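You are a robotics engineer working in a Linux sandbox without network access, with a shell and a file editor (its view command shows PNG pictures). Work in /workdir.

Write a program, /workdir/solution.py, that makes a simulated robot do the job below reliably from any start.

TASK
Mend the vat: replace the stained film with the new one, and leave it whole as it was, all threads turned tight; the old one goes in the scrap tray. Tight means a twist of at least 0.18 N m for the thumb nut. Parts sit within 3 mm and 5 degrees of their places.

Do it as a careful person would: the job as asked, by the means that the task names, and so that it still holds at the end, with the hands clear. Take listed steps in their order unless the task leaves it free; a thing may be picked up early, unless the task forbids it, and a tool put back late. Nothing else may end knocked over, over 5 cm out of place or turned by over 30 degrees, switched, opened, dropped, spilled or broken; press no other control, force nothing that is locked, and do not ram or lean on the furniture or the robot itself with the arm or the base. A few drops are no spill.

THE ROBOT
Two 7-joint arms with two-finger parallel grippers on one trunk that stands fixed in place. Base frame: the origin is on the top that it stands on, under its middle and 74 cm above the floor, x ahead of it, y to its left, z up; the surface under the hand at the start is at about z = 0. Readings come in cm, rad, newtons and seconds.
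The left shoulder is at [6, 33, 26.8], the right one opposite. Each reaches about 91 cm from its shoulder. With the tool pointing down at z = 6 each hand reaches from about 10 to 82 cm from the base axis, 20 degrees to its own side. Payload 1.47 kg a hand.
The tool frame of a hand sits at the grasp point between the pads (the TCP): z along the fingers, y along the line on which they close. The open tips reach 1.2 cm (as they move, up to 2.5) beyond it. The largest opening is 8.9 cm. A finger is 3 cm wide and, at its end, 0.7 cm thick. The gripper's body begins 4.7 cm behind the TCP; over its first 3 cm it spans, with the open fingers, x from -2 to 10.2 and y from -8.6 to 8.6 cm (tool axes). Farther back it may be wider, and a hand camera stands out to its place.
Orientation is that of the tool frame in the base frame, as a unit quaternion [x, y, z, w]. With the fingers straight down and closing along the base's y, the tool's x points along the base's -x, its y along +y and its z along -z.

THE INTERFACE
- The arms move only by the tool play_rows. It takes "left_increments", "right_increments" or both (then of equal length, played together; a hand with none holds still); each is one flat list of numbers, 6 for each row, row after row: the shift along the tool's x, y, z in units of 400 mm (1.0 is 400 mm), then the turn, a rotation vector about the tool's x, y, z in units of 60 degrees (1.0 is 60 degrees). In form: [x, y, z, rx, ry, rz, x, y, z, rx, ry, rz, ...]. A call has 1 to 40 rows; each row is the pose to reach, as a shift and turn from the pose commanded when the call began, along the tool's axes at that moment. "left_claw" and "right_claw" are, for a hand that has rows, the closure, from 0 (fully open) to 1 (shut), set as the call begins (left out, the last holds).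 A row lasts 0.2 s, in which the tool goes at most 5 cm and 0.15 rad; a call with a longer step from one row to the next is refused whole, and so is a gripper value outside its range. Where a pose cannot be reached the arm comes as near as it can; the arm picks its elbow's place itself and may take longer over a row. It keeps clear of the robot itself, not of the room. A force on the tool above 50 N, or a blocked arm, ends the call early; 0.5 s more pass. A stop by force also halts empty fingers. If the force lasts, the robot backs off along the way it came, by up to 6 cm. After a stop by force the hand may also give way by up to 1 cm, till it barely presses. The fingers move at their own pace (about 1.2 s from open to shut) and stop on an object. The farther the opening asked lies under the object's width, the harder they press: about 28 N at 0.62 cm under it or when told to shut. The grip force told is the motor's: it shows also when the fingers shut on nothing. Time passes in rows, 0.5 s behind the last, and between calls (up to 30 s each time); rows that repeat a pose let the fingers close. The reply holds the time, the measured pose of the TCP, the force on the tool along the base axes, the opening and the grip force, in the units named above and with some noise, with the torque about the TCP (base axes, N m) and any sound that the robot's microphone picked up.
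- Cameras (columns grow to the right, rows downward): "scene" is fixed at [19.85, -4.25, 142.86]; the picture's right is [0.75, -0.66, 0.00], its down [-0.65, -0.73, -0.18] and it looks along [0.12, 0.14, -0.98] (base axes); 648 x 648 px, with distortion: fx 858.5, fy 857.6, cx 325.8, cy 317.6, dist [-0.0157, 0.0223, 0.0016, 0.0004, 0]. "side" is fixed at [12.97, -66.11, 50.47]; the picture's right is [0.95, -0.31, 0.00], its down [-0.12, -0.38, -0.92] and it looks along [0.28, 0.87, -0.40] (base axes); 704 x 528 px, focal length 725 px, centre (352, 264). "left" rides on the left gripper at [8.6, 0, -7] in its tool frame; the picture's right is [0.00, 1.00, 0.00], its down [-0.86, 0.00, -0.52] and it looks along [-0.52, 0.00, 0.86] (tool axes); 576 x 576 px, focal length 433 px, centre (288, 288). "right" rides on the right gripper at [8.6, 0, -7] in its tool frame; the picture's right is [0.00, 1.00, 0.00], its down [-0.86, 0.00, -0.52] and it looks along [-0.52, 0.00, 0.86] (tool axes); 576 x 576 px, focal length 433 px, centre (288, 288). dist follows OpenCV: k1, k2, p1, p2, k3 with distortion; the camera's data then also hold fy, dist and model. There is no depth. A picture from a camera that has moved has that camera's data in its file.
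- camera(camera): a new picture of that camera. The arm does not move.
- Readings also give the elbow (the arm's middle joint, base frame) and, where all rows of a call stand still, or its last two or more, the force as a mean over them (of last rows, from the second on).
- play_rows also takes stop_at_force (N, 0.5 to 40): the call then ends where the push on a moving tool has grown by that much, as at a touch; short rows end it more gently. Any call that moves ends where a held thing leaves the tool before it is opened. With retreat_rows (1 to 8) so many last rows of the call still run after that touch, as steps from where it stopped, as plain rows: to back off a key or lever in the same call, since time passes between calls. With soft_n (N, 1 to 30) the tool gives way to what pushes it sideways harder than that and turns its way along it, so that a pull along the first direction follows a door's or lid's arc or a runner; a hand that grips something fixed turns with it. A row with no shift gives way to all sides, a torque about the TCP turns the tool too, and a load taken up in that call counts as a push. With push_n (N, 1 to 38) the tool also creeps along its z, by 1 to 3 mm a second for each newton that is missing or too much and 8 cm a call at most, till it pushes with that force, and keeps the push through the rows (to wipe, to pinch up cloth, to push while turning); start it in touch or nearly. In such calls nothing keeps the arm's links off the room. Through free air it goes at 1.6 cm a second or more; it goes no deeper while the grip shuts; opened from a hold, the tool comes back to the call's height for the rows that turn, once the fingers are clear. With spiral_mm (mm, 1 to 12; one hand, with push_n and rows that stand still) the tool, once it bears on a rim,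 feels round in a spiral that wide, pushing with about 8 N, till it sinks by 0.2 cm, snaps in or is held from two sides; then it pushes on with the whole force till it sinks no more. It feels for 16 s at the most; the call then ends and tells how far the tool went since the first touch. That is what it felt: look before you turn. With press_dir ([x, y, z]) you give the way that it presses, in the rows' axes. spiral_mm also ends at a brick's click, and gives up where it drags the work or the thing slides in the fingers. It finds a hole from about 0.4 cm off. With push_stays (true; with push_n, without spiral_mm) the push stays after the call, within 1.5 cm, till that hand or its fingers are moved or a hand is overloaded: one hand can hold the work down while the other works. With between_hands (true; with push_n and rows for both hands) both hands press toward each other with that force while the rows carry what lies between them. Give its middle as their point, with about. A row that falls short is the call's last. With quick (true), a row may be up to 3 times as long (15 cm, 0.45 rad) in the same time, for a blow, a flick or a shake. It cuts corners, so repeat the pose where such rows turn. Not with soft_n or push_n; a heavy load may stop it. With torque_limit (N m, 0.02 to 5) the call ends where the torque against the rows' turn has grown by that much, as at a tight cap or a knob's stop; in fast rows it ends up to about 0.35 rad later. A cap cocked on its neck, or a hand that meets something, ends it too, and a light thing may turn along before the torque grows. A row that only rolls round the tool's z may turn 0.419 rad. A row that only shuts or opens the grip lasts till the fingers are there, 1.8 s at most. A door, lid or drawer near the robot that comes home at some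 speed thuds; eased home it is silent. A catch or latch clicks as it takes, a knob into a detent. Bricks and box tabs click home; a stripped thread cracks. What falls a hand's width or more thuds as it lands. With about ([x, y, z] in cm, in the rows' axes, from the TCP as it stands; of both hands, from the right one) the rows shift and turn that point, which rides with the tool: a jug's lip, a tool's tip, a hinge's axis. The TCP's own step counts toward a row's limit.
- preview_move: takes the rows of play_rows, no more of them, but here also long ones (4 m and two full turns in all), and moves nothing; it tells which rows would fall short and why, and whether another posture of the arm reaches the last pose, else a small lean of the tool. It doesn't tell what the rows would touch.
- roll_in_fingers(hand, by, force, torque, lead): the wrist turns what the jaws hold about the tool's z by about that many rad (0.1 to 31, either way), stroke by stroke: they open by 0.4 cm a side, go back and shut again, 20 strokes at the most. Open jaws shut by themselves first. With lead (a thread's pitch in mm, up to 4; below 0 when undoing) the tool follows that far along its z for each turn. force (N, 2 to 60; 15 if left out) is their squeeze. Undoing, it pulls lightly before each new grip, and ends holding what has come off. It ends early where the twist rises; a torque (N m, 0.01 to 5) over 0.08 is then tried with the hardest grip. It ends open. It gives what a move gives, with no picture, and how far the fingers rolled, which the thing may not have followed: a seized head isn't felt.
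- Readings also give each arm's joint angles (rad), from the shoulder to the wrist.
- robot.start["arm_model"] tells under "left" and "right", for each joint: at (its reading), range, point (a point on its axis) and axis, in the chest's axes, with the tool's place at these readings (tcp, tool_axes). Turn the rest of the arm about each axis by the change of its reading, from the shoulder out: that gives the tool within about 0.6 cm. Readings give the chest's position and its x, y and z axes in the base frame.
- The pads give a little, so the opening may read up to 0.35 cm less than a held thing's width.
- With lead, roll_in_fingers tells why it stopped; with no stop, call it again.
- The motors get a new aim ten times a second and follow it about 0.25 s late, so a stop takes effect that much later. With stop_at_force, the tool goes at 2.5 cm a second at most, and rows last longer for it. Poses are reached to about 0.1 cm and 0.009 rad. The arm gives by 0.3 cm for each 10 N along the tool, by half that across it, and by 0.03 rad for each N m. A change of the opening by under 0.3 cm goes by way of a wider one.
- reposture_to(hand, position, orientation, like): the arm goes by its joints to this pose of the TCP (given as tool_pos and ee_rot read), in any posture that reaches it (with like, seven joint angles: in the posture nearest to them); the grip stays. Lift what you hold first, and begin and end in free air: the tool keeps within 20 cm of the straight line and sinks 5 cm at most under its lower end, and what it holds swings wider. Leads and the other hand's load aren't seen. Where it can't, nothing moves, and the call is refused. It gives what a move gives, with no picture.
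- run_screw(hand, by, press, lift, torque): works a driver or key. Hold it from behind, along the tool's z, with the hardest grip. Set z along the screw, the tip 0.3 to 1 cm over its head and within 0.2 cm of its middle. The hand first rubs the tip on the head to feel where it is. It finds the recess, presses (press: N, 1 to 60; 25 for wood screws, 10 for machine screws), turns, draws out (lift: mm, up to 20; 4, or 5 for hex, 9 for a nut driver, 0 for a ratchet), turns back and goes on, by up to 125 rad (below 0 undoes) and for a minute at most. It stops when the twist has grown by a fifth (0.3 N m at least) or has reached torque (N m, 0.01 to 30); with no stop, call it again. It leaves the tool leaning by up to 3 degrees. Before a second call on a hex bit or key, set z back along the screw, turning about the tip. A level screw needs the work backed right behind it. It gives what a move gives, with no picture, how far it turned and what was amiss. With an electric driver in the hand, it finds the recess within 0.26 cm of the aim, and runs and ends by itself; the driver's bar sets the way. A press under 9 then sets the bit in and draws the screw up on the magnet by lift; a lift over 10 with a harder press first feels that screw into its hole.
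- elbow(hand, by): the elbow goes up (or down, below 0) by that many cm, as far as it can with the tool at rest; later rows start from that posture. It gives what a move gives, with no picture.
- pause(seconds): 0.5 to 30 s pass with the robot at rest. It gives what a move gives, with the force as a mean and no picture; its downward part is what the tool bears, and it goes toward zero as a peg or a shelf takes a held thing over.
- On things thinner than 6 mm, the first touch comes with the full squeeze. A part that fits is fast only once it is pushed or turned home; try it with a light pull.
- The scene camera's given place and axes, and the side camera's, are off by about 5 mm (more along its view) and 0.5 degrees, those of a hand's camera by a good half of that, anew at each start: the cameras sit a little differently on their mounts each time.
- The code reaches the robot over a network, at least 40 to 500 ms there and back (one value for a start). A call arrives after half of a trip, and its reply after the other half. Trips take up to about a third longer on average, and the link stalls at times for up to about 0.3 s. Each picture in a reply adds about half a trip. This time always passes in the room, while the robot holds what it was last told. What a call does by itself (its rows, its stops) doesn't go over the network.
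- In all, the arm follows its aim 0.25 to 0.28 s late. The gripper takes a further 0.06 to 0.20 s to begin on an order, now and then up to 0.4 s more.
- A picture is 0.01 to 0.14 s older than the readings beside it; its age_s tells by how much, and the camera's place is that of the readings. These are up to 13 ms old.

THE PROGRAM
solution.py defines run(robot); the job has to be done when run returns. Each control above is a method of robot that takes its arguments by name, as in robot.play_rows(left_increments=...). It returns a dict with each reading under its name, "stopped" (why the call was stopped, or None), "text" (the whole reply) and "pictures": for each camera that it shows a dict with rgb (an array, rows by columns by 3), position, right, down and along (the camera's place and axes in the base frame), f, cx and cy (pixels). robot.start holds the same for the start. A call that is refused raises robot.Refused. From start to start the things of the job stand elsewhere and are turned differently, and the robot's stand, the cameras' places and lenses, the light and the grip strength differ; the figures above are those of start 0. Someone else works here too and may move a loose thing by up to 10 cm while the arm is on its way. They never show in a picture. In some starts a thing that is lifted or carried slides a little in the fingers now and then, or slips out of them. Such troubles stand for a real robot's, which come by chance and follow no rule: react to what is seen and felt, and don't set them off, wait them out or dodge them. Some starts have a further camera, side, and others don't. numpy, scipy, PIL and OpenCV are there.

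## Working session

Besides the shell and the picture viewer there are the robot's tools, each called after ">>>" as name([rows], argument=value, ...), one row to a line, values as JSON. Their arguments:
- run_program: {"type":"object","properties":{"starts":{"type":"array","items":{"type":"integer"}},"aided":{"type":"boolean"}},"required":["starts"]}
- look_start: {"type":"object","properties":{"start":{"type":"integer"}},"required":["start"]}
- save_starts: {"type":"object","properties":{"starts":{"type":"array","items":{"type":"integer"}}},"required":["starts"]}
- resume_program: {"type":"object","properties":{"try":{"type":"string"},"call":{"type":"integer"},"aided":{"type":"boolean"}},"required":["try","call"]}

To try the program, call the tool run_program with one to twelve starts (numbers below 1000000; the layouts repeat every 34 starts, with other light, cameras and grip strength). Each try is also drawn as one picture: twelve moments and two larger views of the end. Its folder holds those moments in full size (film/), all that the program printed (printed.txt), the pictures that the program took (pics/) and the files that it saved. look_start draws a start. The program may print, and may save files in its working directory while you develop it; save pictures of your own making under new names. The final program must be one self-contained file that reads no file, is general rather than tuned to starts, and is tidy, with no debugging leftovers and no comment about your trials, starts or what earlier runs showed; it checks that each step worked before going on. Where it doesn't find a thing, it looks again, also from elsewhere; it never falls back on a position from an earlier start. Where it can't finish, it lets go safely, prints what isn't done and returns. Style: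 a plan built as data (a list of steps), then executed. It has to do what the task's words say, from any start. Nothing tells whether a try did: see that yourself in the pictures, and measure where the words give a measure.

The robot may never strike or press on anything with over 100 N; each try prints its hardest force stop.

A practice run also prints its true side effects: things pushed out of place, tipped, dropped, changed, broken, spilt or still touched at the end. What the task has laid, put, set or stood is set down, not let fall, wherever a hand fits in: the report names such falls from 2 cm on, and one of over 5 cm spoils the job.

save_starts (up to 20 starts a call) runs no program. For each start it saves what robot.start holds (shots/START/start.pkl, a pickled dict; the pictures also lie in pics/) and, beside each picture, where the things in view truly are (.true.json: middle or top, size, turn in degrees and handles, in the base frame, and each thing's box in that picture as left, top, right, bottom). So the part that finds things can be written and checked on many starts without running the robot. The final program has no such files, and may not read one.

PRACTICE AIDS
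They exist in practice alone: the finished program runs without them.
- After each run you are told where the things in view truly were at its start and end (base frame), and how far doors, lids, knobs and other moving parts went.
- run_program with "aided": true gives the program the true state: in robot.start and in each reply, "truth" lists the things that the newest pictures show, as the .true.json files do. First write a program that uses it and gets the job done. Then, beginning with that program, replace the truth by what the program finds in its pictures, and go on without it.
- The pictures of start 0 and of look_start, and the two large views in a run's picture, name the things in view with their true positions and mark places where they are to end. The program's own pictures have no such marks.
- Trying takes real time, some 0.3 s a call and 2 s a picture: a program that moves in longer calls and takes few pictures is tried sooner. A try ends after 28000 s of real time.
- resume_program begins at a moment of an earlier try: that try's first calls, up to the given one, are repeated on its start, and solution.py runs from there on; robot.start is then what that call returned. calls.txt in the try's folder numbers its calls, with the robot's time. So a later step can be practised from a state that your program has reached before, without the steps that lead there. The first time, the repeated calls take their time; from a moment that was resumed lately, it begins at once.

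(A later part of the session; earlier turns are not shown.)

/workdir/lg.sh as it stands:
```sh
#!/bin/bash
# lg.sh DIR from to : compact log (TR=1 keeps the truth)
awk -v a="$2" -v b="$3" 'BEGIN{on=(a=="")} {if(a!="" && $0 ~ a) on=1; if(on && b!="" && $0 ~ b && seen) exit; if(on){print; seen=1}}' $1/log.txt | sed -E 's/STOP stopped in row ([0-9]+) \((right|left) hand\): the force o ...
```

```bash
cd /workdir && cat src/b_shapes.py src/f_planning.py
```

```text
# ---------------------------------------------------------------- the shapes of the things

STUD_X, STUD_RADIUS, TIP_RADIUS, THREAD_TOP, STUD_TOP = 9.0, 0.3, 0.24, 4.2, 5.0
EAR_END, EAR_HALF, LAYER, HOLE_RADIUS = 10.3, 1.5, 0.9, 0.36
WINDOW, BEVEL = (6.5, 3.8), (0.015, 0.04)
SLEEVE_RADIUS, KNOB_RADIUS, KNOB_FOOT, NUT_HEIGHT = 0.7, 1.3, 2.3, 3.5
NUT_SEAT, THREAD_PITCH = 3.6, 0.1
TRAY_HALF, TRAY_HEIGHT, TRAY_FLOOR, TRAY_RIM = (13.0, 7.5), 2.6, 0.4, 0.6
HALF_TURN = flat(0, 0, 0, np.pi)


def box(low, high):
    low, high = np.minimum(low, high), np.maximum(low, high)
    return np.concatenate([(low + high) / 2, (high - low) / 2])


MEMBRANE = box((-WINDOW[0], -WINDOW[1], 0), (*WINDOW, 0.1))


def line(a, b, step=0.35, margin=0.2):
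    """Points along a straight edge, each with the edge's direction."""
    a, b = np.array(a, float), np.array(b, float)
    length = np.linalg.norm(b - a)
    along = np.linspace(margin, length - margin, max(2, int(length / step)))
    direction = (b - a) / length
    return np.hstack([a + along[:, None] * direction, np.tile(direction, (len(along), 1))])


def circle(x, z, radius, count):
    a = np.linspace(0, 2 * np.pi, count, endpoint=False)
    zero = 0 * a
    return np.column_stack([x + radius * np.cos(a), radius * np.sin(a), z + zero, -np.sin(a), np.cos(a), zero])


def rectangle(hx, hy, z, margin=0.2):
    corners = [(hx, hy, z), (-hx, hy, z), (-hx, -hy, z), (hx, -hy, z)]
    return np.vstack([line(corners[i - 1], corners[i], margin=margin) for i in range(4)])


class Shape:
    """Edges to look for, boxes that hide what lies behind them, and skins: a colour with points that show it.
    `top` is the height of the face that shows best from above. Posts are upright round parts."""

    def __init__(self, edges, boxes, skins, half, top, posts=()):
        self.edges, self.boxes, self.skins = np.vstack(edges), np.vstack(boxes), skins
        self.half, self.top, self.posts = np.array(half), top, list(posts)
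        self.hull = self.edges[::4, :3]

    def bounds(self, margin):
        """A box round the whole shape."""
        return box(np.array([*-self.half, 0]) - margin, np.array([*self.half, self.top]) + margin)

    def outline(self, eye):
        """The edges, with the flanks of the round parts as they show from the point `eye`."""
        flanks = []
        for x, radius, low, high in self.posts:
            toward = eye[:2] - (x, 0)
            spread = np.arccos(min(1.0, radius / max(np.linalg.norm(toward), 1e-6)))
            for sign in (1, -1):
                foot = (x, 0, 0) + radius * heading(bearing(toward) + sign * spread)
                flanks.append(line(foot + low * UP, foot + high * UP, 0.12, 0.1))
        return np.vstack([self.edges] + flanks)


def frame_shape(colour, bar, height=LAYER, studs=False, opaque=False):
    """A rectangular frame with an ear at each end; its origin is under its middle."""
    ix, iy = WINDOW
    ox, oy = ix + bar, iy + bar
    side, rim = BEVEL
    end, wide = EAR_END - side, EAR_HALF - side
    edges, posts = [], []
    boxes = [MEMBRANE] if opaque else []
    for z in (rim, height - rim):
        edges += [rectangle(ox - side, oy - side, z), rectangle(ix + side, iy + side, z)]
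    for sx in (1, -1):
        boxes += [box((sx * ix, -oy, 0), (sx * ox, oy, height)), box((-ox, sx * iy, 0), (ox, sx * oy, height)),
                  box((sx * ix, -EAR_HALF, 0), (sx * EAR_END, EAR_HALF, LAYER))]
        for z in (rim, LAYER - rim):
            edges.append(line((sx * end, -wide, z), (sx * end, wide, z)))
            edges += [line((sx * ox, y, z), (sx * end, y, z)) for y in (wide, -wide)]
        edges += [line((sx * (ox - side), y, 0), (sx * (ox - side), y, height)) for y in (oy - side, side - oy)]
        if studs:
            edges.append(circle(sx * STUD_X, STUD_TOP, TIP_RADIUS, 12))
            posts += [(sx * STUD_X, STUD_RADIUS, LAYER, THREAD_TOP), (sx * STUD_X, TIP_RADIUS, THREAD_TOP, STUD_TOP)]
        else:
            edges.append(circle(sx * STUD_X, LAYER - rim, HOLE_RADIUS, 14))
    skins = [(colour, rectangle(ox - bar / 2, oy - bar / 2, height)[::2, :3])]
    if studs:
        skins.append((colour, rectangle(ox, oy, height / 2)[::2, :3]))
    return Shape(edges, boxes, skins, (EAR_END, oy), height, posts)


def round_boxes(radius, low, high):
    """Boxes that fill most of an upright cylinder."""
    reaches = [radius * heading(angle)[:2] for angle in np.radians([12, 28, 45, 62, 78])]
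    return [box((*-reach, low), (*reach, high)) for reach in reaches]


def nut_shape():
    """A brass sleeve under a black knob; its origin is the mouth of the sleeve."""
    edges = [circle(0, 0, SLEEVE_RADIUS, 36), circle(0, KNOB_FOOT, KNOB_RADIUS, 48),
             circle(0, NUT_HEIGHT, KNOB_RADIUS, 48)]
    boxes = round_boxes(SLEEVE_RADIUS, 0, KNOB_FOOT) + round_boxes(KNOB_RADIUS, KNOB_FOOT, NUT_HEIGHT)
    skins = [("black", np.vstack([circle(0, NUT_HEIGHT, radius, 12)[:, :3] for radius in (0.4, 0.9)])),
             ("brass", np.vstack([circle(0, z, SLEEVE_RADIUS - 0.05, 16)[:, :3] for z in (0.4, 0.8, 1.2)]))]
    posts = [(0, SLEEVE_RADIUS, 0, KNOB_FOOT), (0, KNOB_RADIUS, KNOB_FOOT, NUT_HEIGHT)]
    return Shape(edges, boxes, skins, (KNOB_RADIUS, KNOB_RADIUS), NUT_HEIGHT, posts)


def tray_shape():
    hx, hy = TRAY_HALF
    rim = TRAY_HEIGHT - 0.2
    skins = [(colour, rectangle(hx + out, hy + out, rim, 1.5)[::2, :3])
             for colour, out in (("green", -0.3), ("grey", 0.4))]
    boxes = [box((-hx, -hy, 0), (hx, hy, TRAY_FLOOR))]
    for sign in (1, -1):
        boxes += [box((sign * hx, -hy, 0), (sign * (hx - TRAY_RIM), hy, rim)),
                  box((-hx, sign * hy, 0), (hx, sign * (hy - TRAY_RIM), rim))]
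    return Shape([rectangle(hx, hy, rim, 1.5)], boxes, skins, TRAY_HALF, rim)


SHAPES = {
    "foot": frame_shape("black", 1.4, studs=True),
    "stained film": frame_shape("brown", 1.0, opaque=True),
    "new film": frame_shape("blue", 1.0),
    "seal": frame_shape("red", 0.9),
    "wall": frame_shape("grey", 0.8, height=2.6),
    "first nut": nut_shape(),
    "second nut": nut_shape(),
    "tray": tray_shape(),
}
NUTS = ("first nut", "second nut")
SEATS = {
    "foot": np.zeros(3),
    "stained film": LAYER * UP,
    "new film": LAYER * UP,
    "seal": 2 * LAYER * UP,
    "wall": 3 * LAYER * UP,
    "first nut": np.array([STUD_X, 0, NUT_SEAT]),
    "second nut": np.array([-STUD_X, 0, NUT_SEAT]),
}


def pile_shape(names):
    """The shape of the foot with these parts, listed from the bottom up, in their seats."""
    frames = [name for name in names if name not in NUTS]
    edges, boxes, skins, posts = [], [], [], []
    for name in frames[::-1] + [name for name in names if name in NUTS]:
        shape, seat = SHAPES[name], SEATS[name]
        edges.append(shape.edges + (*seat, 0, 0, 0))
        boxes.append(shape.boxes + (*seat, 0, 0, 0))
        skins += [(colour, points + seat) for colour, points in shape.skins]
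        posts += [(x + seat[0], radius, low + seat[2], high + seat[2]) for x, radius, low, high in shape.posts]
    return Shape(edges, boxes, skins, SHAPES["foot"].half, SEATS[frames[-1]][2] + SHAPES[frames[-1]].top, posts)


def held_width(name):
    return 2 * KNOB_RADIUS if name in NUTS else SHAPES[name].half[1] - WINDOW[1]


def tip_reach(opening):
    """How far the finger tips lie beyond the TCP at this opening."""
    return float(np.interp(opening, [0, 1.8, 2.7, 4.0, 6.2, 8.9], [2.5, 2.54, 2.52, 2.42, 2.09, 1.25]))


def finger_boxes(opening):
    """Boxes round the fingers and their knuckles, in the tool frame."""
    tip, inner = tip_reach(opening), opening / 2 - 0.06
    sections = [(1.25, 0.9, -0.1, 1.0), (1.6, 0.9, 1.0, 4.2), (1.4, 1.5, 1.4, 4.2), (1.9, 2.0, 3.5, 5.2),
                (1.9, 3.0, 5.2, 8.0)]
    return np.array([box((-wide, side * inner, tip - near), (wide, side * (inner + thick), tip - far))
                     for side in (1, -1) for wide, thick, near, far in sections])


def corners(boxes):
    signs = np.array(list(itertools.product((-1, 1), repeat=3)))
    return (boxes[:, None, :3] + signs * boxes[:, None, 3:]).reshape(-1, 3)


def hand_hull(opening):
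    """Points on the outside of the fingers, the gripper's body and the camera, in the tool frame."""
    span = 6.5 + 0.24 * opening
    body = [(x, y, -4.7) for x in (-2, 2) for y in np.linspace(-span, span, 7)]
    camera = [(x, y, -4.7) for x in (4, 6, 8, 10.2) for y in (-2.2, 0, 2.2)]
    wrist = circle(0, -11.0, 7.0, 16)[:, :3]
    return np.vstack([corners(finger_boxes(opening)), body, camera, wrist])
# ---------------------------------------------------------------- choosing grips, places and ways

NUT_OPENING = 4.0
SIDE_MARGIN, TOP_MARGIN, CARRY_HEIGHT, EMPTY_HEIGHT = 1.5, 1.2, 4.0, 9.0
STOPOVERS = [(x, y, share) for x in (22, 30, 38) for y in range(-40, 41, 10) for share in (0, 0.5, 1)]


def open_width(name):
    return held_width(name) + 1.4


def like_poses(name, T):
    """The poses in which the thing takes up the same place as at T."""
    count = 16 if name in NUTS else 2
    return [T @ flat(0, 0, 0, 2 * np.pi * i / count) for i in range(count)]


def grasps(name):
    """Tool poses in the thing's frame: on a nut's knob, or on a long bar with an ear in the camera's view."""
    width = held_width(name)
    if name in NUTS:
        tips = [(0, 0, KNOB_FOOT - 0.1)]
    else:
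        z = max(SHAPES[name].top - 2.2, 0.27 if "film" in name else 0.2)
        offsets = (1.8, 3.2, 4.4) if name == "new film" else (1.8, 0.0)
        tips = [(x, side * (WINDOW[1] + width / 2), z) for x in offsets for side in (1, -1)]
    return [T @ pointing_down(np.add(tip, tip_reach(width) * UP), 0)
            for T in like_poses(name, np.eye(4)) for tip in tips]


def overlap(heights, points):
    """How far each set of points reaches down into what stands on the table."""
    return (on_floor(heights, points) - points[..., 2]).max(axis=-1)


def strain(hand, tool, hull, heights):
    """How awkward a pose is for the hand; infinite where it will not do."""
    distance, wrist = hand.distance(tool), abs(hand.wrist(tool))
    if not nearest_reach(tool) <= distance <= FARTHEST or wrist > WRIST_RANGE:
        return np.inf
    points = apply(tool, hull)
    gap = hand.gap(points)
    if gap < 0.5:
        return np.inf
    excess = np.array([24 - distance, distance - 55, wrist - 1.8, 2.5 - gap, overlap(heights, points)])
    failed = sum(np.exp(-(np.linalg.norm((tool - T)[:2, 3]) / 3) ** 2 - (wrap(side_of(tool) - side_of(T)) / 0.6) ** 2)
                 for T in hand.failures)
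    return np.maximum(excess, 0) @ (2, 1, 8, 8, 30) + 100 * failed


def free_sweep(hand, position, heights):
    """The widest range of wrist angles through which the hand can turn at this position."""
    angles = np.arange(-2.9, 2.91, 0.05)
    hull = hand_hull(NUT_OPENING)
    points = np.array([apply(pointing_down(position, bearing(position - hand.base) + a), hull) for a in angles])
    labels, count = ndimage.label((hand.gap(points) > 0.8) & (overlap(heights, points) < 0))
    runs = [angles[labels == label] for label in range(1, count + 1)]
    widest = max(runs, key=len, default=np.zeros(1))
    return widest[0], widest[-1]


def free_spots(room, name, near, booked):
    """Places on the bare table for the thing, those close to `near` and snug among the others first."""
    shape, margin = SHAPES[name], 2.8 if name in NUTS else 2.0
    spare = room.spare_room(booked, without=[name])
    middles = grid((10, -60), (50, 60), 1.0).reshape(-1, 3)
    middles = middles[on_floor(spare, middles) > shape.half[1] + margin]
    outline = np.vstack([rectangle(*(shape.half * k), 0, 0)[::3, :3] for k in (0.5, 1)])
    ranked = []
    for yaw in [0.0] if name in NUTS else np.radians(np.arange(0, 180, 10)):
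        clear = on_floor(spare, middles[:, None] + apply(flat(0, 0, 0, yaw), outline))
        cost = np.linalg.norm(middles - near, axis=1) + 3 * clear.mean(axis=1) - 6 * np.minimum(clear.min(axis=1), 3.5)
        ranked += [(cost[i], *middles[i], yaw) for i in np.flatnonzero(clear.min(axis=1) >= margin)]
    given = np.zeros((0, 3))
    for _, x, y, z, yaw in sorted(ranked):
        if not np.any((np.hypot(*(given[:, :2] - (x, y)).T) < 3) & (np.abs(wrap(given[:, 2] - yaw, np.pi)) < 0.4)):
            given = np.vstack([given, (x, y, yaw)])
            yield flat(x, y, z, yaw)


def trace(hand, goal, stopover):
    """Poses from the hand's own to the goal, by way of a stopover (x, y, share of the turn) if one is given."""
    start = hand.pose
    turn = (hand.wrist(goal) - hand.wrist(start, hand.last_joint)
            + wrap(bearing(goal[:3, 3] - hand.base) - bearing(start[:3, 3] - hand.base)))
    first, last = [inverse(pointing_down(T[:3, 3], side_of(T))) @ T for T in (start, goal)]
    lean = step_between(first, last)
    marks = [np.array([*start[:3, 3], 0]), np.array([*goal[:3, 3], 1])]
    if stopover:
        marks.insert(1, np.array([*stopover[:2], (start[2, 3] + goal[2, 3]) / 2, stopover[2]]))
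    samples = marks[:1]
    for a, b in zip(marks, marks[1:]):
        swing = (b[3] - a[3]) * np.hypot(turn, np.linalg.norm(lean))
        count = int(max(np.linalg.norm((b - a)[:3]) / ROW_SHIFT * 1.15, swing / ROW_TURN * 1.02)) + 1
        samples += list(np.linspace(a, b, count + 1)[1:])
    return [pointing_down(at[:3], side_of(start) + at[3] * turn) @ nudged(first, at[3] * lean) for at in samples]


def clear_way(hand, poses, hull, heights):
    """The poses raised above everything in the way, a load no higher than need be, and the cost of that way."""
    z = np.array([T[2, 3] for T in poses])
    need = z + overlap(heights, np.array([apply(T, hull) for T in poses]))
    if hand.load:
        need[[0, -1]] = np.maximum(need, z)[[0, -1]]
    apart = np.abs(np.subtract.outer(*[np.arange(len(z))] * 2))
    safe = (need - 1.5 * np.maximum(apart - 1, 0)).max(axis=1)
    safe = safe if hand.load else np.maximum(safe, z)
    poses = [at_height(T, height) for T, height in zip(poses, safe)]
    gaps = hand.gap(np.array([apply(T, hull) for T in poses]))
    distances = np.array([hand.distance(T) for T in poses])
    wrists = np.unwrap([hand.wrist(T, hand.last_joint) for T in poses])
    faults = np.maximum(0, [min(2.5, gaps[0], gaps[-1]) - 0.2 - gaps.min(),
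                            min(21, distances[0], distances[-1]) - 0.5 - distances.min(),
                            5 * (np.abs(wrists).max() - max(WRIST_RANGE, abs(wrists[0])) - 0.1),
                            0.2 * (safe.max() - max(z.max(), 14) - 3)])
    if gaps.min() < min(0.3, gaps[0] - 0.1, gaps[-1] - 0.1):
        faults[0] = np.inf
    return poses, faults.sum()


def travel(hand, room, goal, opening=None):
    """Takes the hand and its load to the goal, clear of the things and of the robot itself."""
    opening = None if hand.load else opening
    hull = hand.hull(max(hand.opening, opening or 0))
    heights = np.maximum(room.heights(SIDE_MARGIN) + TOP_MARGIN, CARRY_HEIGHT if hand.load else EMPTY_HEIGHT)

    def ways():
        direct = clear_way(hand, trace(hand, goal, None), hull, heights)
        if direct[1] == 0:
            yield direct[0]
        detours = [clear_way(hand, trace(hand, goal, stopover), hull, heights) for stopover in STOPOVERS]
        ranked = sorted(detours + [direct] if direct[1] > 0 else detours, key=lambda way: len(way[0]) + 20 * way[1])
        yield from [way for way, fault in ranked[:9:3] if fault < np.inf]

    for way in ways():
        marks = [hand.pose, *way[int(way[0][2, 3] < hand.pose[2, 3] + 0.3):], goal]
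        poses = [T for a, b in zip(marks, marks[1:]) for T in straight(a, b)]
        if hand.in_reach(poses) == 1:
            return hand.follow(poses, opening)
    hand.failures.append(goal)
    raise Trouble(f"there is no clear way for the {hand.name} hand")


def crowding(hands, T):
    """By how much the nuts of a vat at this pose are too near to the robot for a hand to turn them."""
    nuts = apply(T, [SEATS[name] for name in NUTS])[:, :2]
    limits = [(hand.base[:2], 20.0) for hand in hands] + [(np.zeros(2), 14.5)]
    return max(limit - np.linalg.norm(nuts - centre, axis=1).min() for centre, limit in limits)


def roomy_places(hands, room):
    """Poses that the vat can be moved to and worked on at, the best first."""
    start, spare = room.poses["foot"], room.spare_room({}, without=room.pile)
    outline = SHAPES["foot"].hull
    ranked = []
    for x, y, turn in itertools.product(range(-8, 15), range(-14, 15), np.radians(range(-45, 46, 15))):
        step = np.array([x, y, 0, 0, 0, turn])
        goal = nudged(start, step)
        crowded = crowding(hands, goal)
        clear = on_floor(spare, apply(goal, outline)).min() if crowded < -0.5 else 0
        if clear >= 1.5:
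            on_way = on_floor(spare, np.vstack([apply(nudged(start, k * step), outline) for k in (0.25, 0.5, 0.75)]))
            cost = np.hypot(x, y) + 10 * abs(turn) + 3 * max(crowded + 3, 0) + 3 * max(3.5 - clear, 0)
            ranked.append((cost + 200 * np.mean(on_way < 0.6), goal))
    return [goal for _, goal in sorted(ranked, key=lambda place: place[0])]
```

```bash
cd /workdir && W=200 ./lg.sh runs/020_start1 "STEP screw the first" | head -120
```

```text
STEP screw the first nut tight
sweep first nut 17.24 right [-2.9,2.9]
525.4 r play6 claw=0.55 p [36.08,0.3,13.85] psi 45.18 tilt 0.2 F [-0.3,0.0,-0.5] T [-0.01,-0.03,0.02] op 3.98/0 J [0.9,-0.0,0.0]
[pic 45 right]
sight first nut <36.11 0.04 0.00 y45.0 t0.0> m0.67 n123 c0.67
search <36.11 0.04 0.00 y0.0 t0.0> m0.71 n118 c0.66
527.2 r play2  p [36.18,0.01,10.83] psi 45.18 tilt 0.2 F [0.9,-0.5,0.0] T [0.04,-0.01,-0.01] op 3.98/0 J [0.9,-0.0,0.0]
530.3 r play12 force=4.0 p [35.91,-0.06,4.71] psi 45.18 tilt 0.2 F [0.6,0.5,1.0] T [0.01,0.0,-0.03] op 3.98/0 J [0.9,-0.0,0.0]
531.4 r play2  p [36.08,-0.02,4.7] psi 44.67 tilt 0.2 F [-0.4,-0.6,0.2] T [0.0,-0.02,0.02] op 3.98/0 J [0.9,-0.0,0.0]
532.9 r play1 claw=0.82 p [36.08,-0.02,4.72] psi 44.67 tilt 0.2 F [-0.6,0.2,-0.2] T [0.0,0.0,0.0] op 2.68/27 J [0.9,-0.0,0.0]
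534.4 r play4 force=9.0 p [36.13,0.05,6.42] psi 44.67 tilt 0.3 F [0.3,0.4,0.0] T [-0.03,-0.01,0.0] op 2.68/27 J [0.9,-0.0,0.0]
[pic 46 right]
held first nut <36.14 0.11 1.70 y45.0 t0.4> m0.66 n139 c0.77 (-0.02 -0.01 0.00 | -0.02 -0.50 -0.00)
537.3 r play7  p [25.71,1.34,11.36] psi 60.00 tilt 0.5 F [0.4,-0.4,-0.4] T [0.01,0.01,-0.01] op 2.68/27 J [1.0,0.1,-0.0]
[pic 47 right]
held first nut <25.76 1.46 6.63 y60.4 t0.6> m0.68 n140 c0.77 (0.06 0.03 0.01 | 0.06 0.60 0.00)
sight foot <20.81 -5.95 -0.00 y55.7 t0.0> m0.80 n595 c0.91
search <25.78 0.56 -0.00 y75.6 t0.0> m0.13 n874 c0.73
foot alone <20.82 -5.98 -0.00 y55.7 t0.0> m0.78 n174 c0.91 (0.00 -0.03 0.00 | -0.00 0.00 -0.07)
539.6 r play2  p [25.91,1.35,10.0] psi 59.49 tilt 0.4 F [-0.2,0.0,0.4] T [0.0,0.01,0.02] op 2.68/27 J [1.0,0.1,0.0]
540.7 r play2  p [25.87,1.46,10.13] psi 59.49 tilt 0.1 F [0.4,0.0,-0.4] T [0.01,0.01,0.03] op 2.68/26 J [1.0,0.1,0.0]
541.9 r play2  p [25.88,1.33,10.11] psi 59.49 tilt 0.1 F [-1.2,-0.5,-0.7] T [-0.02,0.01,0.01] op 2.68/26 J [1.0,0.1,0.0]
543.0 r play2  p [25.87,1.34,10.1] psi 59.49 tilt 0.4 F [0.2,0.4,-0.7] T [0.01,0.03,0.0] op 2.68/27 J [1.0,0.1,0.0]
544.6 r play14 force=2.5 p [25.85,1.28,9.73] psi 59.49 tilt 0.4 F [-0.6,-0.5,0.0] T [0.03,-0.04,0.0] op 2.68/27 J [1.0,0.1,0.0] TOUCH r5
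549.8 r play22 push_n=2 p [25.83,1.31,9.73] psi 59.59 tilt 0.7 F [0.1,0.0,2.7] T [0.03,0.03,0.01] op 2.68/26 J [1.0,0.1,0.0]
insert 0.80 (-0.02 -0.07 0.80 | -0.54 0.16 0.02)
551.1 r play11 force=2.5 p [25.83,1.28,9.73] psi 59.59 tilt 0.8 F [0.2,-0.3,0.7] T [-0.03,-0.01,-0.03] op 2.68/26 J [1.0,0.1,0.0] TOUCH r3
556.2 r play22 push_n=2 p [25.91,1.42,8.9] psi 59.75 tilt 0.5 F [-0.1,1.3,3.2] T [0.0,0.02,0.0] op 2.68/26 J [0.9,0.1,0.0]
insert 0.80 (0.06 0.04 -0.03 | 0.45 -0.20 0.17)
557.3 r play4 force=2.5 p [25.91,1.42,8.9] psi 59.75 tilt 0.5 F [0.0,1.4,1.6] T [0.02,-0.02,0.03] op 2.68/27 J [0.9,0.1,0.0] TOUCH r2
562.4 r play22 push_n=2 p [25.88,1.43,8.9] psi 59.59 tilt 0.1 F [0.1,2.3,2.5] T [0.06,0.01,-0.04] op 2.68/26 J [0.9,0.1,0.0]
insert -0.03 (0.03 0.05 -0.03 | 0.18 0.04 0.02)
565.9 r play11 claw=0.55 p [25.87,1.32,8.8] psi -133.69 tilt 0.3 F [0.0,-0.3,0.1] T [0.02,0.04,-0.03] op 4.03/0 J [0.9,0.2,-2.9]
571.0 r play18 torque_limit=0.15 claw=0.81 p [25.89,1.34,8.66] psi -106.26 tilt 0.2 F [-0.9,0.4,0.2] T [0.03,-0.04,-0.04] op 2.70/27 J [0.8,0.2,2.9]
576.0 r play18 claw=0.55 p [25.87,1.32,8.62] psi -134.20 tilt 0.3 F [0.3,0.5,-0.3] T [0.01,0.03,0.01] op 4.05/0 J [0.7,0.3,-2.9]
581.1 r play18 torque_limit=0.15 claw=0.81 p [25.86,1.34,8.52] psi -105.85 tilt 0.2 F [-3.0,-0.6,0.3] T [0.0,0.0,0.04] op 2.70/22 J [0.7,0.3,2.9]
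586.0 r play18 claw=0.55 p [25.84,1.39,8.59] psi -133.33 tilt 0.3 F [0.8,-0.6,0.1] T [0.06,-0.01,-0.04] op 4.04/0 J [0.6,0.4,-2.9]
591.6 r play18 torque_limit=0.15 claw=0.81 p [25.88,1.36,8.51] psi -106.26 tilt 0.4 F [-3.3,-0.1,1.2] T [-0.02,-0.01,0.01] op 2.64/27 J [0.6,0.4,2.9]
596.5 r play18 claw=0.55 p [25.92,1.37,8.55] psi -133.69 tilt 0.3 F [-0.4,1.0,-0.8] T [-0.01,-0.02,-0.01] op 4.05/0 J [0.6,0.5,-2.9]
601.6 r play18 torque_limit=0.15 claw=0.81 p [25.89,1.4,8.46] psi -105.85 tilt 0.2 F [0.1,1.9,1.1] T [0.06,0.02,-0.04] op 2.67/23 J [0.6,0.4,2.9]
606.5 r play18 claw=0.55 p [25.86,1.29,8.38] psi -133.84 tilt 0.3 F [-0.2,0.1,0.4] T [0.02,0.01,0.01] op 4.04/0 J [0.6,0.5,-2.9]
611.4 r play18 torque_limit=0.15 claw=0.81 p [25.81,1.36,8.31] psi -105.85 tilt 0.1 F [-3.3,1.1,-0.1] T [0.0,-0.03,0.06] op 2.71/24 J [0.6,0.5,2.9]
616.3 r play18 claw=0.55 p [25.93,1.39,8.33] psi -133.59 tilt 0.3 F [0.7,0.3,-0.1] T [0.0,-0.03,0.02] op 4.05/0 J [0.5,0.5,-2.9]
621.4 r play18 torque_limit=0.15 claw=0.81 p [25.97,1.36,8.28] psi -105.94 tilt 0.2 F [2.1,2.7,-0.4] T [0.06,0.09,0.07] op 2.68/22 J [0.6,0.5,2.9]
626.2 r play18 claw=0.55 p [25.89,1.36,8.36] psi -133.84 tilt 0.3 F [0.6,0.0,0.2] T [0.02,0.0,0.0] op 3.95/0 J [0.5,0.5,-2.9]
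630.3 r play18 torque_limit=0.15 claw=0.81 p [25.93,1.37,8.34] psi 34.30 tilt 0.3 F [1.7,2.0,0.0] T [-0.02,0.0,-0.03] op 2.64/24 J [0.5,0.5,0.5] STOP stopped in row 13 (right hand): the torque grew by
632.1 r play4 push_n=6 claw=0.81 p [25.92,1.37,8.33] psi 23.07 tilt 0.3 F [-3.8,-7.4,18.8] T [-0.17,0.02,0.12] op 2.70/24 J [0.5,0.5,0.7]
633.8 r play4 push_n=6 claw=0.81 p [25.93,1.37,8.3] psi 11.48 tilt 0.5 F [-1.0,-3.6,5.4] T [0.09,-0.15,0.04] op 2.70/24 J [0.6,0.5,0.9]
635.5 r play4 push_n=6 claw=0.81 p [25.97,1.34,8.21] psi 0.00 tilt 0.4 F [2.5,2.9,-0.6] T [-0.09,-0.03,0.11] op 2.70/25 J [0.6,0.5,1.1]
637.2 r play4 push_n=6 claw=0.81 p [25.99,1.38,8.03] psi -11.36 tilt 0.2 F [-5.0,-3.1,7.5] T [-0.21,0.17,-0.01] op 2.70/24 J [0.6,0.5,1.3]
twists [0.12,0.04,0.11,-0.01]
turned 6.07
641.7 r play14 claw=0.55 p [25.97,1.33,7.88] psi -134.10 tilt 0.3 F [-0.2,0.4,-0.7] T [0.0,0.01,0.01] op 4.03/0 J [0.5,0.6,-2.9]
644.1 r play18 torque_limit=0.15 claw=0.81 p [26.04,1.4,7.87] psi -139.40 tilt 0.3 F [0.7,1.1,-0.1] T [0.11,-0.1,0.02] op 2.67/27 J [0.5,0.6,-2.8] STOP stopped in row 5 (right hand): the torque grew b
645.9 r play4 push_n=6 claw=0.81 p [25.97,1.34,7.82] psi -150.56 tilt 0.5 F [2.3,3.2,-0.1] T [-0.09,-0.2,0.09] op 2.62/27 J [0.5,0.6,-2.6]
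647.6 r play4 push_n=6 claw=0.81 p [26.01,1.36,7.78] psi -162.05 tilt 0.2 F [-2.8,-1.2,7.4] T [-0.28,0.0,0.17] op 2.62/27 J [0.5,0.6,-2.4]
649.4 r play4 push_n=6 claw=0.81 p [26.04,1.34,7.78] psi -173.35 tilt 0.2 F [-1.5,-1.6,8.2] T [-0.33,0.0,0.23] op 2.62/28 J [0.5,0.6,-2.2]
651.2 r play4 push_n=6 claw=0.81 p [26.08,1.32,7.78] psi 175.07 tilt 0.3 F [0.7,-0.4,5.7] T [-0.28,0.07,0.24] op 2.68/27 J [0.5,0.5,-2.0]
twists [0.09,0.17,0.23,0.24]
turned 6.12
TROUBLE the first nut does not get tight
652.7 r play1 claw=0.55 p [26.07,1.3,7.76] psi 174.96 tilt 0.4 F [-0.4,-0.7,0.1] T [-0.01,-0.04,0.03] op 4.02/0 J [0.5,0.5,-2.0]
655.2 r play9 force=15.0 p [26.03,1.31,11.91] psi 174.96 tilt 0.4 F [0.6,-0.2,-0.4] T [-0.01,-0.01,0.0] op 4.02/0 J [0.5,0.5,-2.1]
sweep first nut 17.24 right [-2.9,2.9]
659.8 r play18 claw=0.55 p [25.89,1.5,17.26] psi 59.85 tilt 0.4 F [-0.3,0.2,0.0] T [-0.03,0.0,-0.01] op 4.02/0 J [0.3,0.7,-0.1]
[pic 48 right]
sight foot <20.72 -5.85 -0.00 y53.5 t0.0> m0.45 n1095 c0.83
search <20.34 -5.57 -0.00 y50.2 t0.0> m0.90 n1102 c0.85
662.7 r play2  p [26.04,1.39,14.41] psi 54.62 tilt 0.3 F [-0.1,0.6,0.2] T [-0.01,-0.03,0.01] op 4.02/0 J [0.3,0.7,-0.0]
665.8 r play12 force=4.0 p [26.11,1.26,8.51] psi 54.62 tilt 0.3 F [0.2,1.0,1.4] T [0.01,0.02,-0.04] op 4.02/0 J [0.3,0.7,0.1]
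666.9 r play2  p [26.08,1.42,8.33] psi 54.62 tilt 0.5 F [-0.1,0.8,0.8] T [-0.04,-0.02,0.0] op 4.02/0 J [0.3,0.7,0.1]
668.0 r play2  p [26.13,1.34,8.33] psi 54.10 tilt 0.3 F [0.0,-1.0,-0.3] T [0.0,0.02,0.01] op 4.02/0 J [0.3,0.7,0.1]
671.1 r play11 claw=0.55 p [26.17,1.35,8.26] psi -133.84 tilt 0.4 F [0.3,-0.8,0.1] T [0.01,-0.02,-0.01] op 4.02/0 J [0.3,0.8,-2.9]
673.5 r play18 torque_limit=0.15 claw=0.81 p [26.15,1.38,8.3] psi -139.14 tilt 0.7 F [1.7,1.1,0.5] T [0.01,0.02,0.01] op 2.66/24 J [0.3,0.8,-2.8] STOP stopped in row 5 (right hand): the torque grew by
675.2 r play4 push_n=6 claw=0.81 p [26.13,1.4,8.25] psi -150.20 tilt 0.6 F [-5.1,-5.0,12.9] T [-0.37,0.52,0.06] op 2.63/23 J [0.3,0.7,-2.6]
677.1 r play4 push_n=6 claw=0.81 p [26.21,1.29,8.19] psi -162.05 tilt 0.8 F [1.6,-0.9,3.4] T [-0.13,-0.16,0.07] op 2.67/23 J [0.3,0.7,-2.4]
678.8 r play4 push_n=6 claw=0.81 p [26.23,1.35,8.02] psi -173.23 tilt 0.5 F [-3.6,-2.0,13.0] T [-0.27,0.33,0.07] op 2.67/23 J [0.3,0.7,-2.2]
680.5 r play4 push_n=6 claw=0.81 p [26.16,1.32,7.9] psi 175.07 tilt 0.8 F [-0.1,-0.1,5.5] T [-0.27,0.05,0.05] op 2.67/22 J [0.3,0.7,-2.0]
twists [0.06,0.07,0.07,0.05]
turned 0.05
682.4 r play15 torque_limit=0.15 claw=0.81 p [26.19,1.28,7.78] psi 167.26 tilt 0.9 F [3.3,2.7,0.8] T [-0.07,-0.03,0.09] op 2.62/23 J [0.3,0.7,-1.8] STOP stopped in row 5 (right hand): the torque grew 
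684.1 r play4 push_n=6 claw=0.81 p [26.24,1.2,7.75] psi 156.57 tilt 1.2 F [-1.1,-4.1,6.9] T [-0.16,-0.01,0.24] op 2.67/22 J [0.3,0.7,-1.7]
685.8 r play4 push_n=6 claw=0.81 p [26.24,1.19,7.75] psi 144.94 tilt 1.2 F [0.5,-2.5,0.7] T [-0.1,0.01,0.16] op 2.67/22 J [0.3,0.7,-1.5]
687.5 r play4 push_n=6 claw=0.81 p [26.23,1.17,7.75] psi 133.48 tilt 1.4 F [0.8,-3.6,4.5] T [-0.19,0.26,0.35] op 2.67/22 J [0.4,0.7,-1.3]
689.2 r play4 push_n=6 claw=0.81 p [26.22,1.13,7.72] psi 121.84 tilt 1.3 F [-1.0,-3.6,6.8] T [-0.18,0.19,0.24] op 2.67/22 J [0.4,0.7,-1.1]
twists [0.24,0.16,0.35,0.24]
turned 0.10
691.0 r play1 claw=0.55 p [26.21,1.13,7.71] psi 121.69 tilt 1.2 F [0.0,0.3,0.3] T [0.01,0.01,0.0] op 3.99/0 J [0.4,0.7,-1.1]
692.5 r play4  p [26.25,1.2,16.65] psi 121.43 tilt 0.8 F [0.0,-0.5,0.8] T [0.0,-0.02,0.0] op 3.99/0 J [0.4,0.6,-1.2]
[pic 49 right]
sight foot <20.28 -5.58 -0.00 y49.5 t0.0> m0.30 n1187 c0.71
search <19.19 -4.53 -0.00 y39.4 t0.0> m0.77 n1140 c0.88
TROUBLE the foot has moved
695.7 r play1 claw=0.41 p [26.25,1.2,16.62] psi 121.43 tilt 0.8 F [0.1,0.2,0.0] T [-0.03,0.02,0.02] op 5.30/0 J [0.4,0.6,-1.2]
696.6 r play1 force=15.0 p [26.25,1.2,16.62] psi 121.43 tilt 0.8 F [-0.5,-0.3,-1.1] T [0.0,-0.02,0.06] op 5.30/0 J [0.4,0.6,-1.2]
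699.8 r play11 claw=0.0 p [18.5,-5.68,25.78] psi 65.39 tilt 25.9 F [0.3,-0.5,0.5] T [0.0,0.0,-0.02] op 8.91/0 J [0.5,0.5,-0.6]
[pic 50 right]
sight foot <19.23 -4.49 -0.00 y39.2 t0.0> m0.83 n1396 c0.94
sweep first nut 17.24 right [-2.9,2.9]
702.6 r play6 claw=0.55 p [26.1,1.01,17.47] psi 59.08 tilt 0.3 F [0.8,0.0,-0.2] T [-0.03,0.02,-0.01] op 4.01/0 J [-0.0,1.0,-0.3]
[pic 51 right]
sight foot <19.16 -4.48 -0.00 y39.2 t0.0> m0.79 n1133 c0.87
search <19.16 -4.48 -0.00 y39.2 t0.0> m0.80 n1133 c0.87
705.7 r play2  p [26.21,1.33,14.25] psi 59.59 tilt 0.5 F [-0.1,0.9,-0.7] T [-0.04,-0.01,-0.04] op 4.01/0 J [-0.1,1.1,-0.2]
708.8 r play12 force=4.0 p [26.11,1.25,8.52] psi 59.49 tilt 0.1 F [-0.1,-0.8,0.0] T [0.01,-0.01,-0.03] op 4.01/0 J [-0.2,1.2,0.0]
709.9 r play2  p [26.23,1.2,8.35] psi 59.49 tilt 0.3 F [-0.7,-0.7,-0.6] T [-0.01,-0.01,0.01] op 4.01/0 J [-0.2,1.2,0.0]
711.0 r play2  p [26.12,1.18,8.26] psi 58.98 tilt 0.2 F [0.2,-0.5,0.4] T [0.0,-0.01,0.0] op 4.01/0 J [-0.2,1.2,0.1]
714.1 r play11 claw=0.55 p [26.05,1.19,8.27] psi -133.84 tilt 0.4 F [0.0,0.5,0.4] T [0.04,0.03,-0.03] op 4.01/0 J [-0.5,1.5,-2.4]
716.5 r play17 torque_limit=0.15 claw=0.81 p [26.06,1.14,8.24] psi -135.95 tilt 0.2 F [0.0,1.4,-0.7] T [0.07,-0.03,-0.15] op 2.68/23 J [-0.5,1.5,-2.4] STOP stopped in row 5 (right hand): the torque gr
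718.2 r play4 push_n=6 claw=0.81 p [26.18,1.05,8.06] psi -147.01 tilt 0.3 F [2.9,-0.9,0.6] T [-0.16,-0.16,0.17] op 2.68/23 J [-0.5,1.5,-2.3]
720.1 r play4 push_n=6 claw=0.81 p [26.08,1.07,7.89] psi -158.57 tilt 0.3 F [-0.6,-7.1,13.5] T [-0.1,-0.07,0.03] op 2.68/22 J [-0.5,1.5,-2.1]
721.8 r play4 push_n=6 claw=0.81 p [26.21,1.03,7.78] psi -169.67 tilt 0.4 F [2.3,-4.1,4.3] T [-0.26,0.04,0.3] op 2.61/22 J [-0.4,1.5,-1.9]
723.5 r play4 push_n=6 claw=0.81 p [26.24,0.98,7.78] psi 178.85 tilt 0.4 F [1.3,-5.1,8.4] T [-0.28,0.04,0.29] op 2.68/22 J [-0.4,1.4,-1.8]
twists [0.17,0.03,0.3,0.29]
turned 0.05
TROUBLE the first nut does not get tight
725.2 r play1 claw=0.55 p [26.24,0.98,7.78] psi 178.85 tilt 0.4 F [0.2,0.7,-0.1] T [-0.01,0.03,0.01] op 4.01/0 J [-0.4,1.4,-1.8]
727.8 r play9 force=15.0 p [26.04,1.17,11.93] psi 178.28 tilt 0.4 F [-0.2,0.8,-0.2] T [0.0,-0.02,0.03] op 4.01/0 J [-0.8,1.8,-1.8]
sweep first nut 17.24 right [-2.9,2.9]
732.6 r play19 claw=0.55 p [26.16,1.1,17.25] psi 59.84 tilt 0.1 F [-0.4,-0.6,0.9] T [0.0,-0.01,0.0] op 4.01/0 J [-1.2,2.3,0.2]
```

```bash
cd /workdir && cat dbg.py; for s in 1 2 3 4 6 8 9 10 11 12; do echo "== $s"; grep -E "twists|turned|home|TROUBLE|STEP screw" runs/020_start$s/log.txt | sed -n '/STEP screw the first/,$p' | cut -c1-150 | head -20; done
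```

```text
# ---- development only
import pickle as _pk
_N = [0]
_LOG = open('log.txt', 'w')
def _fmt(w):
    if isinstance(w, Fit): return '%s m%.2f n%d c%.2f' % (_fmt(w.pose), w.matched, w.seen, w.coloured)
    if isinstance(w, dict): return '{' + ', '.join(k + ' ' + _fmt(v) for k, v in w.items()) + '}'
    if isinstance(w, np.ndarray) and w.shape == (4, 4): return '<%.2f %.2f %.2f y%.1f t%.1f>' % (*w[:3, 3], np.degrees(yaw_of(w)), np.degrees(tilt_of(w)))
    if isinstance(w, np.ndarray) and w.shape == (6,): return '(%.2f %.2f %.2f | %.2f %.2f %.2f)' % (*w[:3], *np.degrees(w[3:]))
    if isinstance(w, (np.ndarray, list, tuple)): return str(np.round(np.array(w, float), 3).tolist())
    if isinstance(w, float): return '%.2f' % w
    return str(w)
def note(*words):
    _LOG.write(' '.join(_fmt(w) for w in words) + '\n'); _LOG.flush()
def _dlook(self):
    r = self.robot.camera(camera=self.name); pic = r["pictures"][self.name]
    _N[0] += 1
    tr = r.get('truth')
    _pk.dump(dict(pic=pic, p=self.reading('tool_pos'), q=self.reading('ee_rot'), op=self.opening, truth=tr, mount=self.mount, hand=self.name, load=self.load, grip=self.grip, poses=dict(_J[0].room.poses) if _J else None, pile=list(_J[0].room.pile) if _J else None), open('%02d_%s.pkl' % (_N[0], self.name), 'wb'))
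    note('  [pic %d %s]' % (_N[0], self.name), '' if not tr else '; '.join('%s %s y%d%s' % (t['name'].replace('vat ', '').replace(' frame', '').replace('thumb ', '').replace(' film', '').replace('scrap ', ''), ' '.join('%.1f' % c for c in t['centre'][:2] + t['foot_top_z'][:1]), t['yaw'], ' t%d' % t['tilt'] if t['tilt'] else '') for t in tr if 'centre' in t and t['name'] in ('vat foot', 'thumb nut', 'vat wall', 'seal frame', 'stained film', 'new film', 'scrap tray')))
    return View(pic, self.mount, self.pose, self.opening, [(self.pose @ self.grip, MEMBRANE[None])] if self.load == "new film" else [])
Hand.look = _dlook
_J = []
_init = Job.__init__
def _dinit(self, robot): _init(self, robot); _J.append(self)
Job.__init__ = _dinit
_call = Hand.call
def _dcall(self, control, **a):
    s = _call(self, control, **a); r = self.readings; n = self.name; T = self.pose
    opts = ' '.join('%s=%s' % (k.replace(n + '_', '').replace('stop_at_', ''), round(v, 2) if isinstance(v, float) else v) for k, v in a.items() if not k.endswith('increments') and k not in ('hand', 'orientation', 'like'))
    snd = [l for l in r['text'].split('\n') if not l.startswith(('left_', 'right_', 'chest', 't:', 'stopped', 'left joints', 'right joints'))]
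    note('    %6.1f %s %s%d %s p %s psi %.2f tilt %.1f F %s T %s op %.2f/%d J %s %s %s' % (r['t'], n[0], control[:4], len(a.get(n + '_increments', [])) // 6, opts, r[n + '_tool_pos'], np.degrees(wrap(side_of(T))), 180 - np.degrees(tilt_of(T)), r[n + '_ft_force'], r[n + '_torque'], self.opening, r[n + '_gripper_force'], np.round(r[n + '_joint angles'], 1)[[0, 2, 6]].tolist(), 'STOP ' + s if s else '', snd or ''))
    return s
Hand.call = _dcall
== 1
STEP screw the first nut tight
twists [0.12, 0.04, 0.11, -0.01]
turned 6.07
twists [0.09, 0.17, 0.23, 0.24]
turned 6.12
TROUBLE the first nut does not get tight
twists [0.06, 0.07, 0.07, 0.05]
turned 0.05
twists [0.24, 0.16, 0.35, 0.24]
turned 0.10
TROUBLE the foot has moved
twists [0.17, 0.03, 0.3, 0.29]
turned 0.05
TROUBLE the first nut does not get tight
twists [0.04, 0.34, 0.03, 0.2]
turned 0.05
TROUBLE the first nut does not get tight
twists [0.24, 0.21, 0.25, 0.25]
turned 0.05
TROUBLE the foot is not where it was
== 2
STEP screw the first nut tight
twists [0.04, 0.03, 0.11, 0.08]
turned 6.08
twists [0.27, 0.19, 0.31, 0.35]
turned 6.13
home <14.56 -14.54 3.54 y137.3 t0.0> m0.79 n116 c0.65 (-0.00 0.00 -0.06 | -0.00 -0.00 -0.00)
STEP screw the second nut tight
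twists [0.18, 0.33, 0.37, 0.44]
turned 6.01
home <27.73 -26.66 3.55 y136.8 t0.0> m0.71 n113 c0.65 (0.00 -0.00 -0.05 | 0.00 0.00 0.00)
== 3
STEP screw the first nut tight
twists [0.05, 0.04, 0.12, 0.03]
turned 6.08
twists [0.06, 0.17, 0.23, 0.3]
turned 6.13
TROUBLE the foot is not where it was
twists [0.32, 0.11, 0.05, 0.19]
turned 0.05
twists [0.23, 0.27, 0.29, 0.32]
turned 0.10
TROUBLE the foot is not where it was
twists [0.19, 0.21, 0.08, 0.23]
turned 0.05
TROUBLE the first nut does not get tight
TROUBLE the foot is not where it was
twists [0.01, 0.27, 0.25, 0.32]
turned 0.05
home <32.40 -7.88 3.56 y50.9 t0.0> m0.63 n116 c0.62 (0.00 0.00 -0.05 | -0.00 -0.00 0.00)
STEP screw the second nut tight
TROUBLE no hand can turn the second nut
== 4
STEP screw the first nut tight
twists [0.08, 0.05, 0.16, 0.33]
turned 6.17
TROUBLE the first nut does not get tight
twists [0.05, 0.12, 0.07, 0.14]
turned 0.05
twists [0.06, 0.27, 0.31, 0.3]
turned 0.10
TROUBLE the foot has moved
twists [0.01, 0.23, 0.13, 0.28]
turned 0.05
TROUBLE the first nut does not get tight
twists [0.05, 0.15, 0.07, 0.34]
turned 0.05
TROUBLE the first nut does not get tight
twists [0.02, 0.08, 0.09, 0.17]
turned 0.05
twists [0.34, 0.23, 0.32, 0.36]
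turned 0.10
home <17.61 1.03 3.47 y73.4 t0.0> m0.66 n97 c0.67 (0.00 0.00 -0.14 | -0.00 0.00 -0.00)
== 6
STEP screw the first nut tight
twists [0.09, 0.07, 0.07, 0.05]
turned 6.08
twists [0.22, 0.22, 0.28, 0.19]
turned 6.13
TROUBLE the first nut does not get tight
TROUBLE the foot has moved
twists [0.2, -0.03, 0.17, 0.14]
turned 0.05
twists [0.04, 0.14, 0.38, 0.4]
turned 0.10
home <14.32 -11.91 3.42 y126.1 t0.0> m0.72 n96 c0.69 (-0.00 -0.00 -0.18 | 0.00 -0.00 0.00)
STEP screw the second nut tight
twists [0.21, 0.25, 0.43, 0.44]
turned 6.03
home <24.80 -26.42 3.54 y125.3 t0.0> m0.66 n98 c0.67 (0.00 0.00 -0.06 | -0.00 -0.00 0.00)
== 8
STEP screw the first nut tight
TROUBLE the first nut is not where it was
twists [0.08, 0.11, 0.0, 0.09]
turned 6.09
twists [0.26, 0.26, 0.27, 0.24]
turned 6.14
home <21.73 -1.82 3.54 y98.3 t0.0> m0.59 n117 c0.65 (-0.00 0.00 -0.06 | -0.00 -0.00 -0.00)
STEP screw the second nut tight
twists [0.21, 0.32, 0.32, 0.3]
turned 6.00
home <24.36 -19.72 3.49 y98.2 t0.0> m0.60 n96 c0.69 (-0.00 0.00 -0.12 | -0.00 -0.00 0.00)
== 9
STEP screw the first nut tight
twists [0.02, 0.07, 0.09, -0.02]
turned 6.10
twists [0.12, 0.05, 0.06, 0.09]
turned 6.15
twists [0.35, 0.33, 0.5, 0.36]
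turned 6.19
TROUBLE the foot has moved
twists [0.3, 0.21, 0.17, 0.21]
turned 0.05
TROUBLE the first nut does not get tight
TROUBLE the foot is not where it was
twists [0.16, 0.18, 0.36, 0.13]
turned 0.05
TROUBLE the first nut does not get tight
TROUBLE the foot is not where it was
twists [0.16, 0.06, 0.09, 0.04]
turned 0.05
twists [0.16, 0.16, 0.35, 0.38]
turned 0.10
== 10
STEP screw the first nut tight
twists [0.08, 0.1, 0.1, 0.27]
turned 6.08
TROUBLE the first nut does not get tight
twists [0.07, 0.06, -0.02, 0.12]
turned 0.05
twists [0.33, 0.34, 0.33, 0.35]
turned 0.10
TROUBLE the foot has moved
twists [0.19, 0.11, 0.17, 0.31]
turned 0.05
TROUBLE the first nut does not get tight
twists [0.17, 0.23, 0.36, 0.35]
turned 0.05
home <29.12 0.57 3.55 y56.5 t0.0> m0.62 n112 c0.66 (-0.00 -0.00 -0.06 | 0.00 0.00 -0.00)
STEP screw the second nut tight
twists [0.23, 0.35, 0.35, 0.26]
turned 6.02
home <18.91 -14.29 3.59 y55.6 t0.0> m0.63 n114 c0.67 (0.00 0.00 -0.02 | -0.00 0.00 -0.00)
== 11
STEP screw the first nut tight
twists [0.05, 0.02, 0.07, 0.05]
turned 6.08
twists [0.31, 0.28, 0.32, 0.29]
turned 6.13
TROUBLE the foot is not where it was
twists [0.16, 0.1, 0.23, 0.27]
turned 0.05
TROUBLE the first nut does not get tight
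twists [0.22, 0.14, 0.11, 0.0]
turned 0.05
twists [0.21, 0.27, 0.3, 0.39]
turned 0.10
home <27.33 -1.62 3.58 y23.5 t0.0> m0.71 n117 c0.67 (-0.00 -0.00 -0.02 | 0.00 -0.00 0.00)
STEP screw the second nut tight
twists [0.23, 0.21, 0.29, 0.34]
turned 5.97
home <10.65 -9.00 3.52 y23.2 t0.0> m0.70 n96 c0.68 (-0.00 0.00 -0.09 | -0.00 -0.00 0.00)
== 12
STEP screw the first nut tight
twists [0.06, 0.12, 0.08, 0.1]
turned 6.08
twists [0.18, 0.0, 0.04, 0.3]
turned 6.13
twists [0.3, 0.32, 0.25, 0.32]
turned 6.17
TROUBLE the foot has moved
twists [0.03, 0.15, -0.03, 0.09]
turned 0.05
twists [0.29, 0.19, 0.35, 0.32]
turned 0.10
home <18.22 -3.01 3.55 y112.9 t0.0> m0.68 n117 c0.67 (-0.00 -0.00 -0.06 | 0.00 -0.00 0.00)
STEP screw the second nut tight
twists [0.08, 0.25, 0.48, 0.32]
turned 6.01
home <25.33 -19.51 3.63 y112.7 t0.0> m0.80 n113 c0.66 (0.00 -0.00 0.03 | 0.00 0.00 0.00)
```

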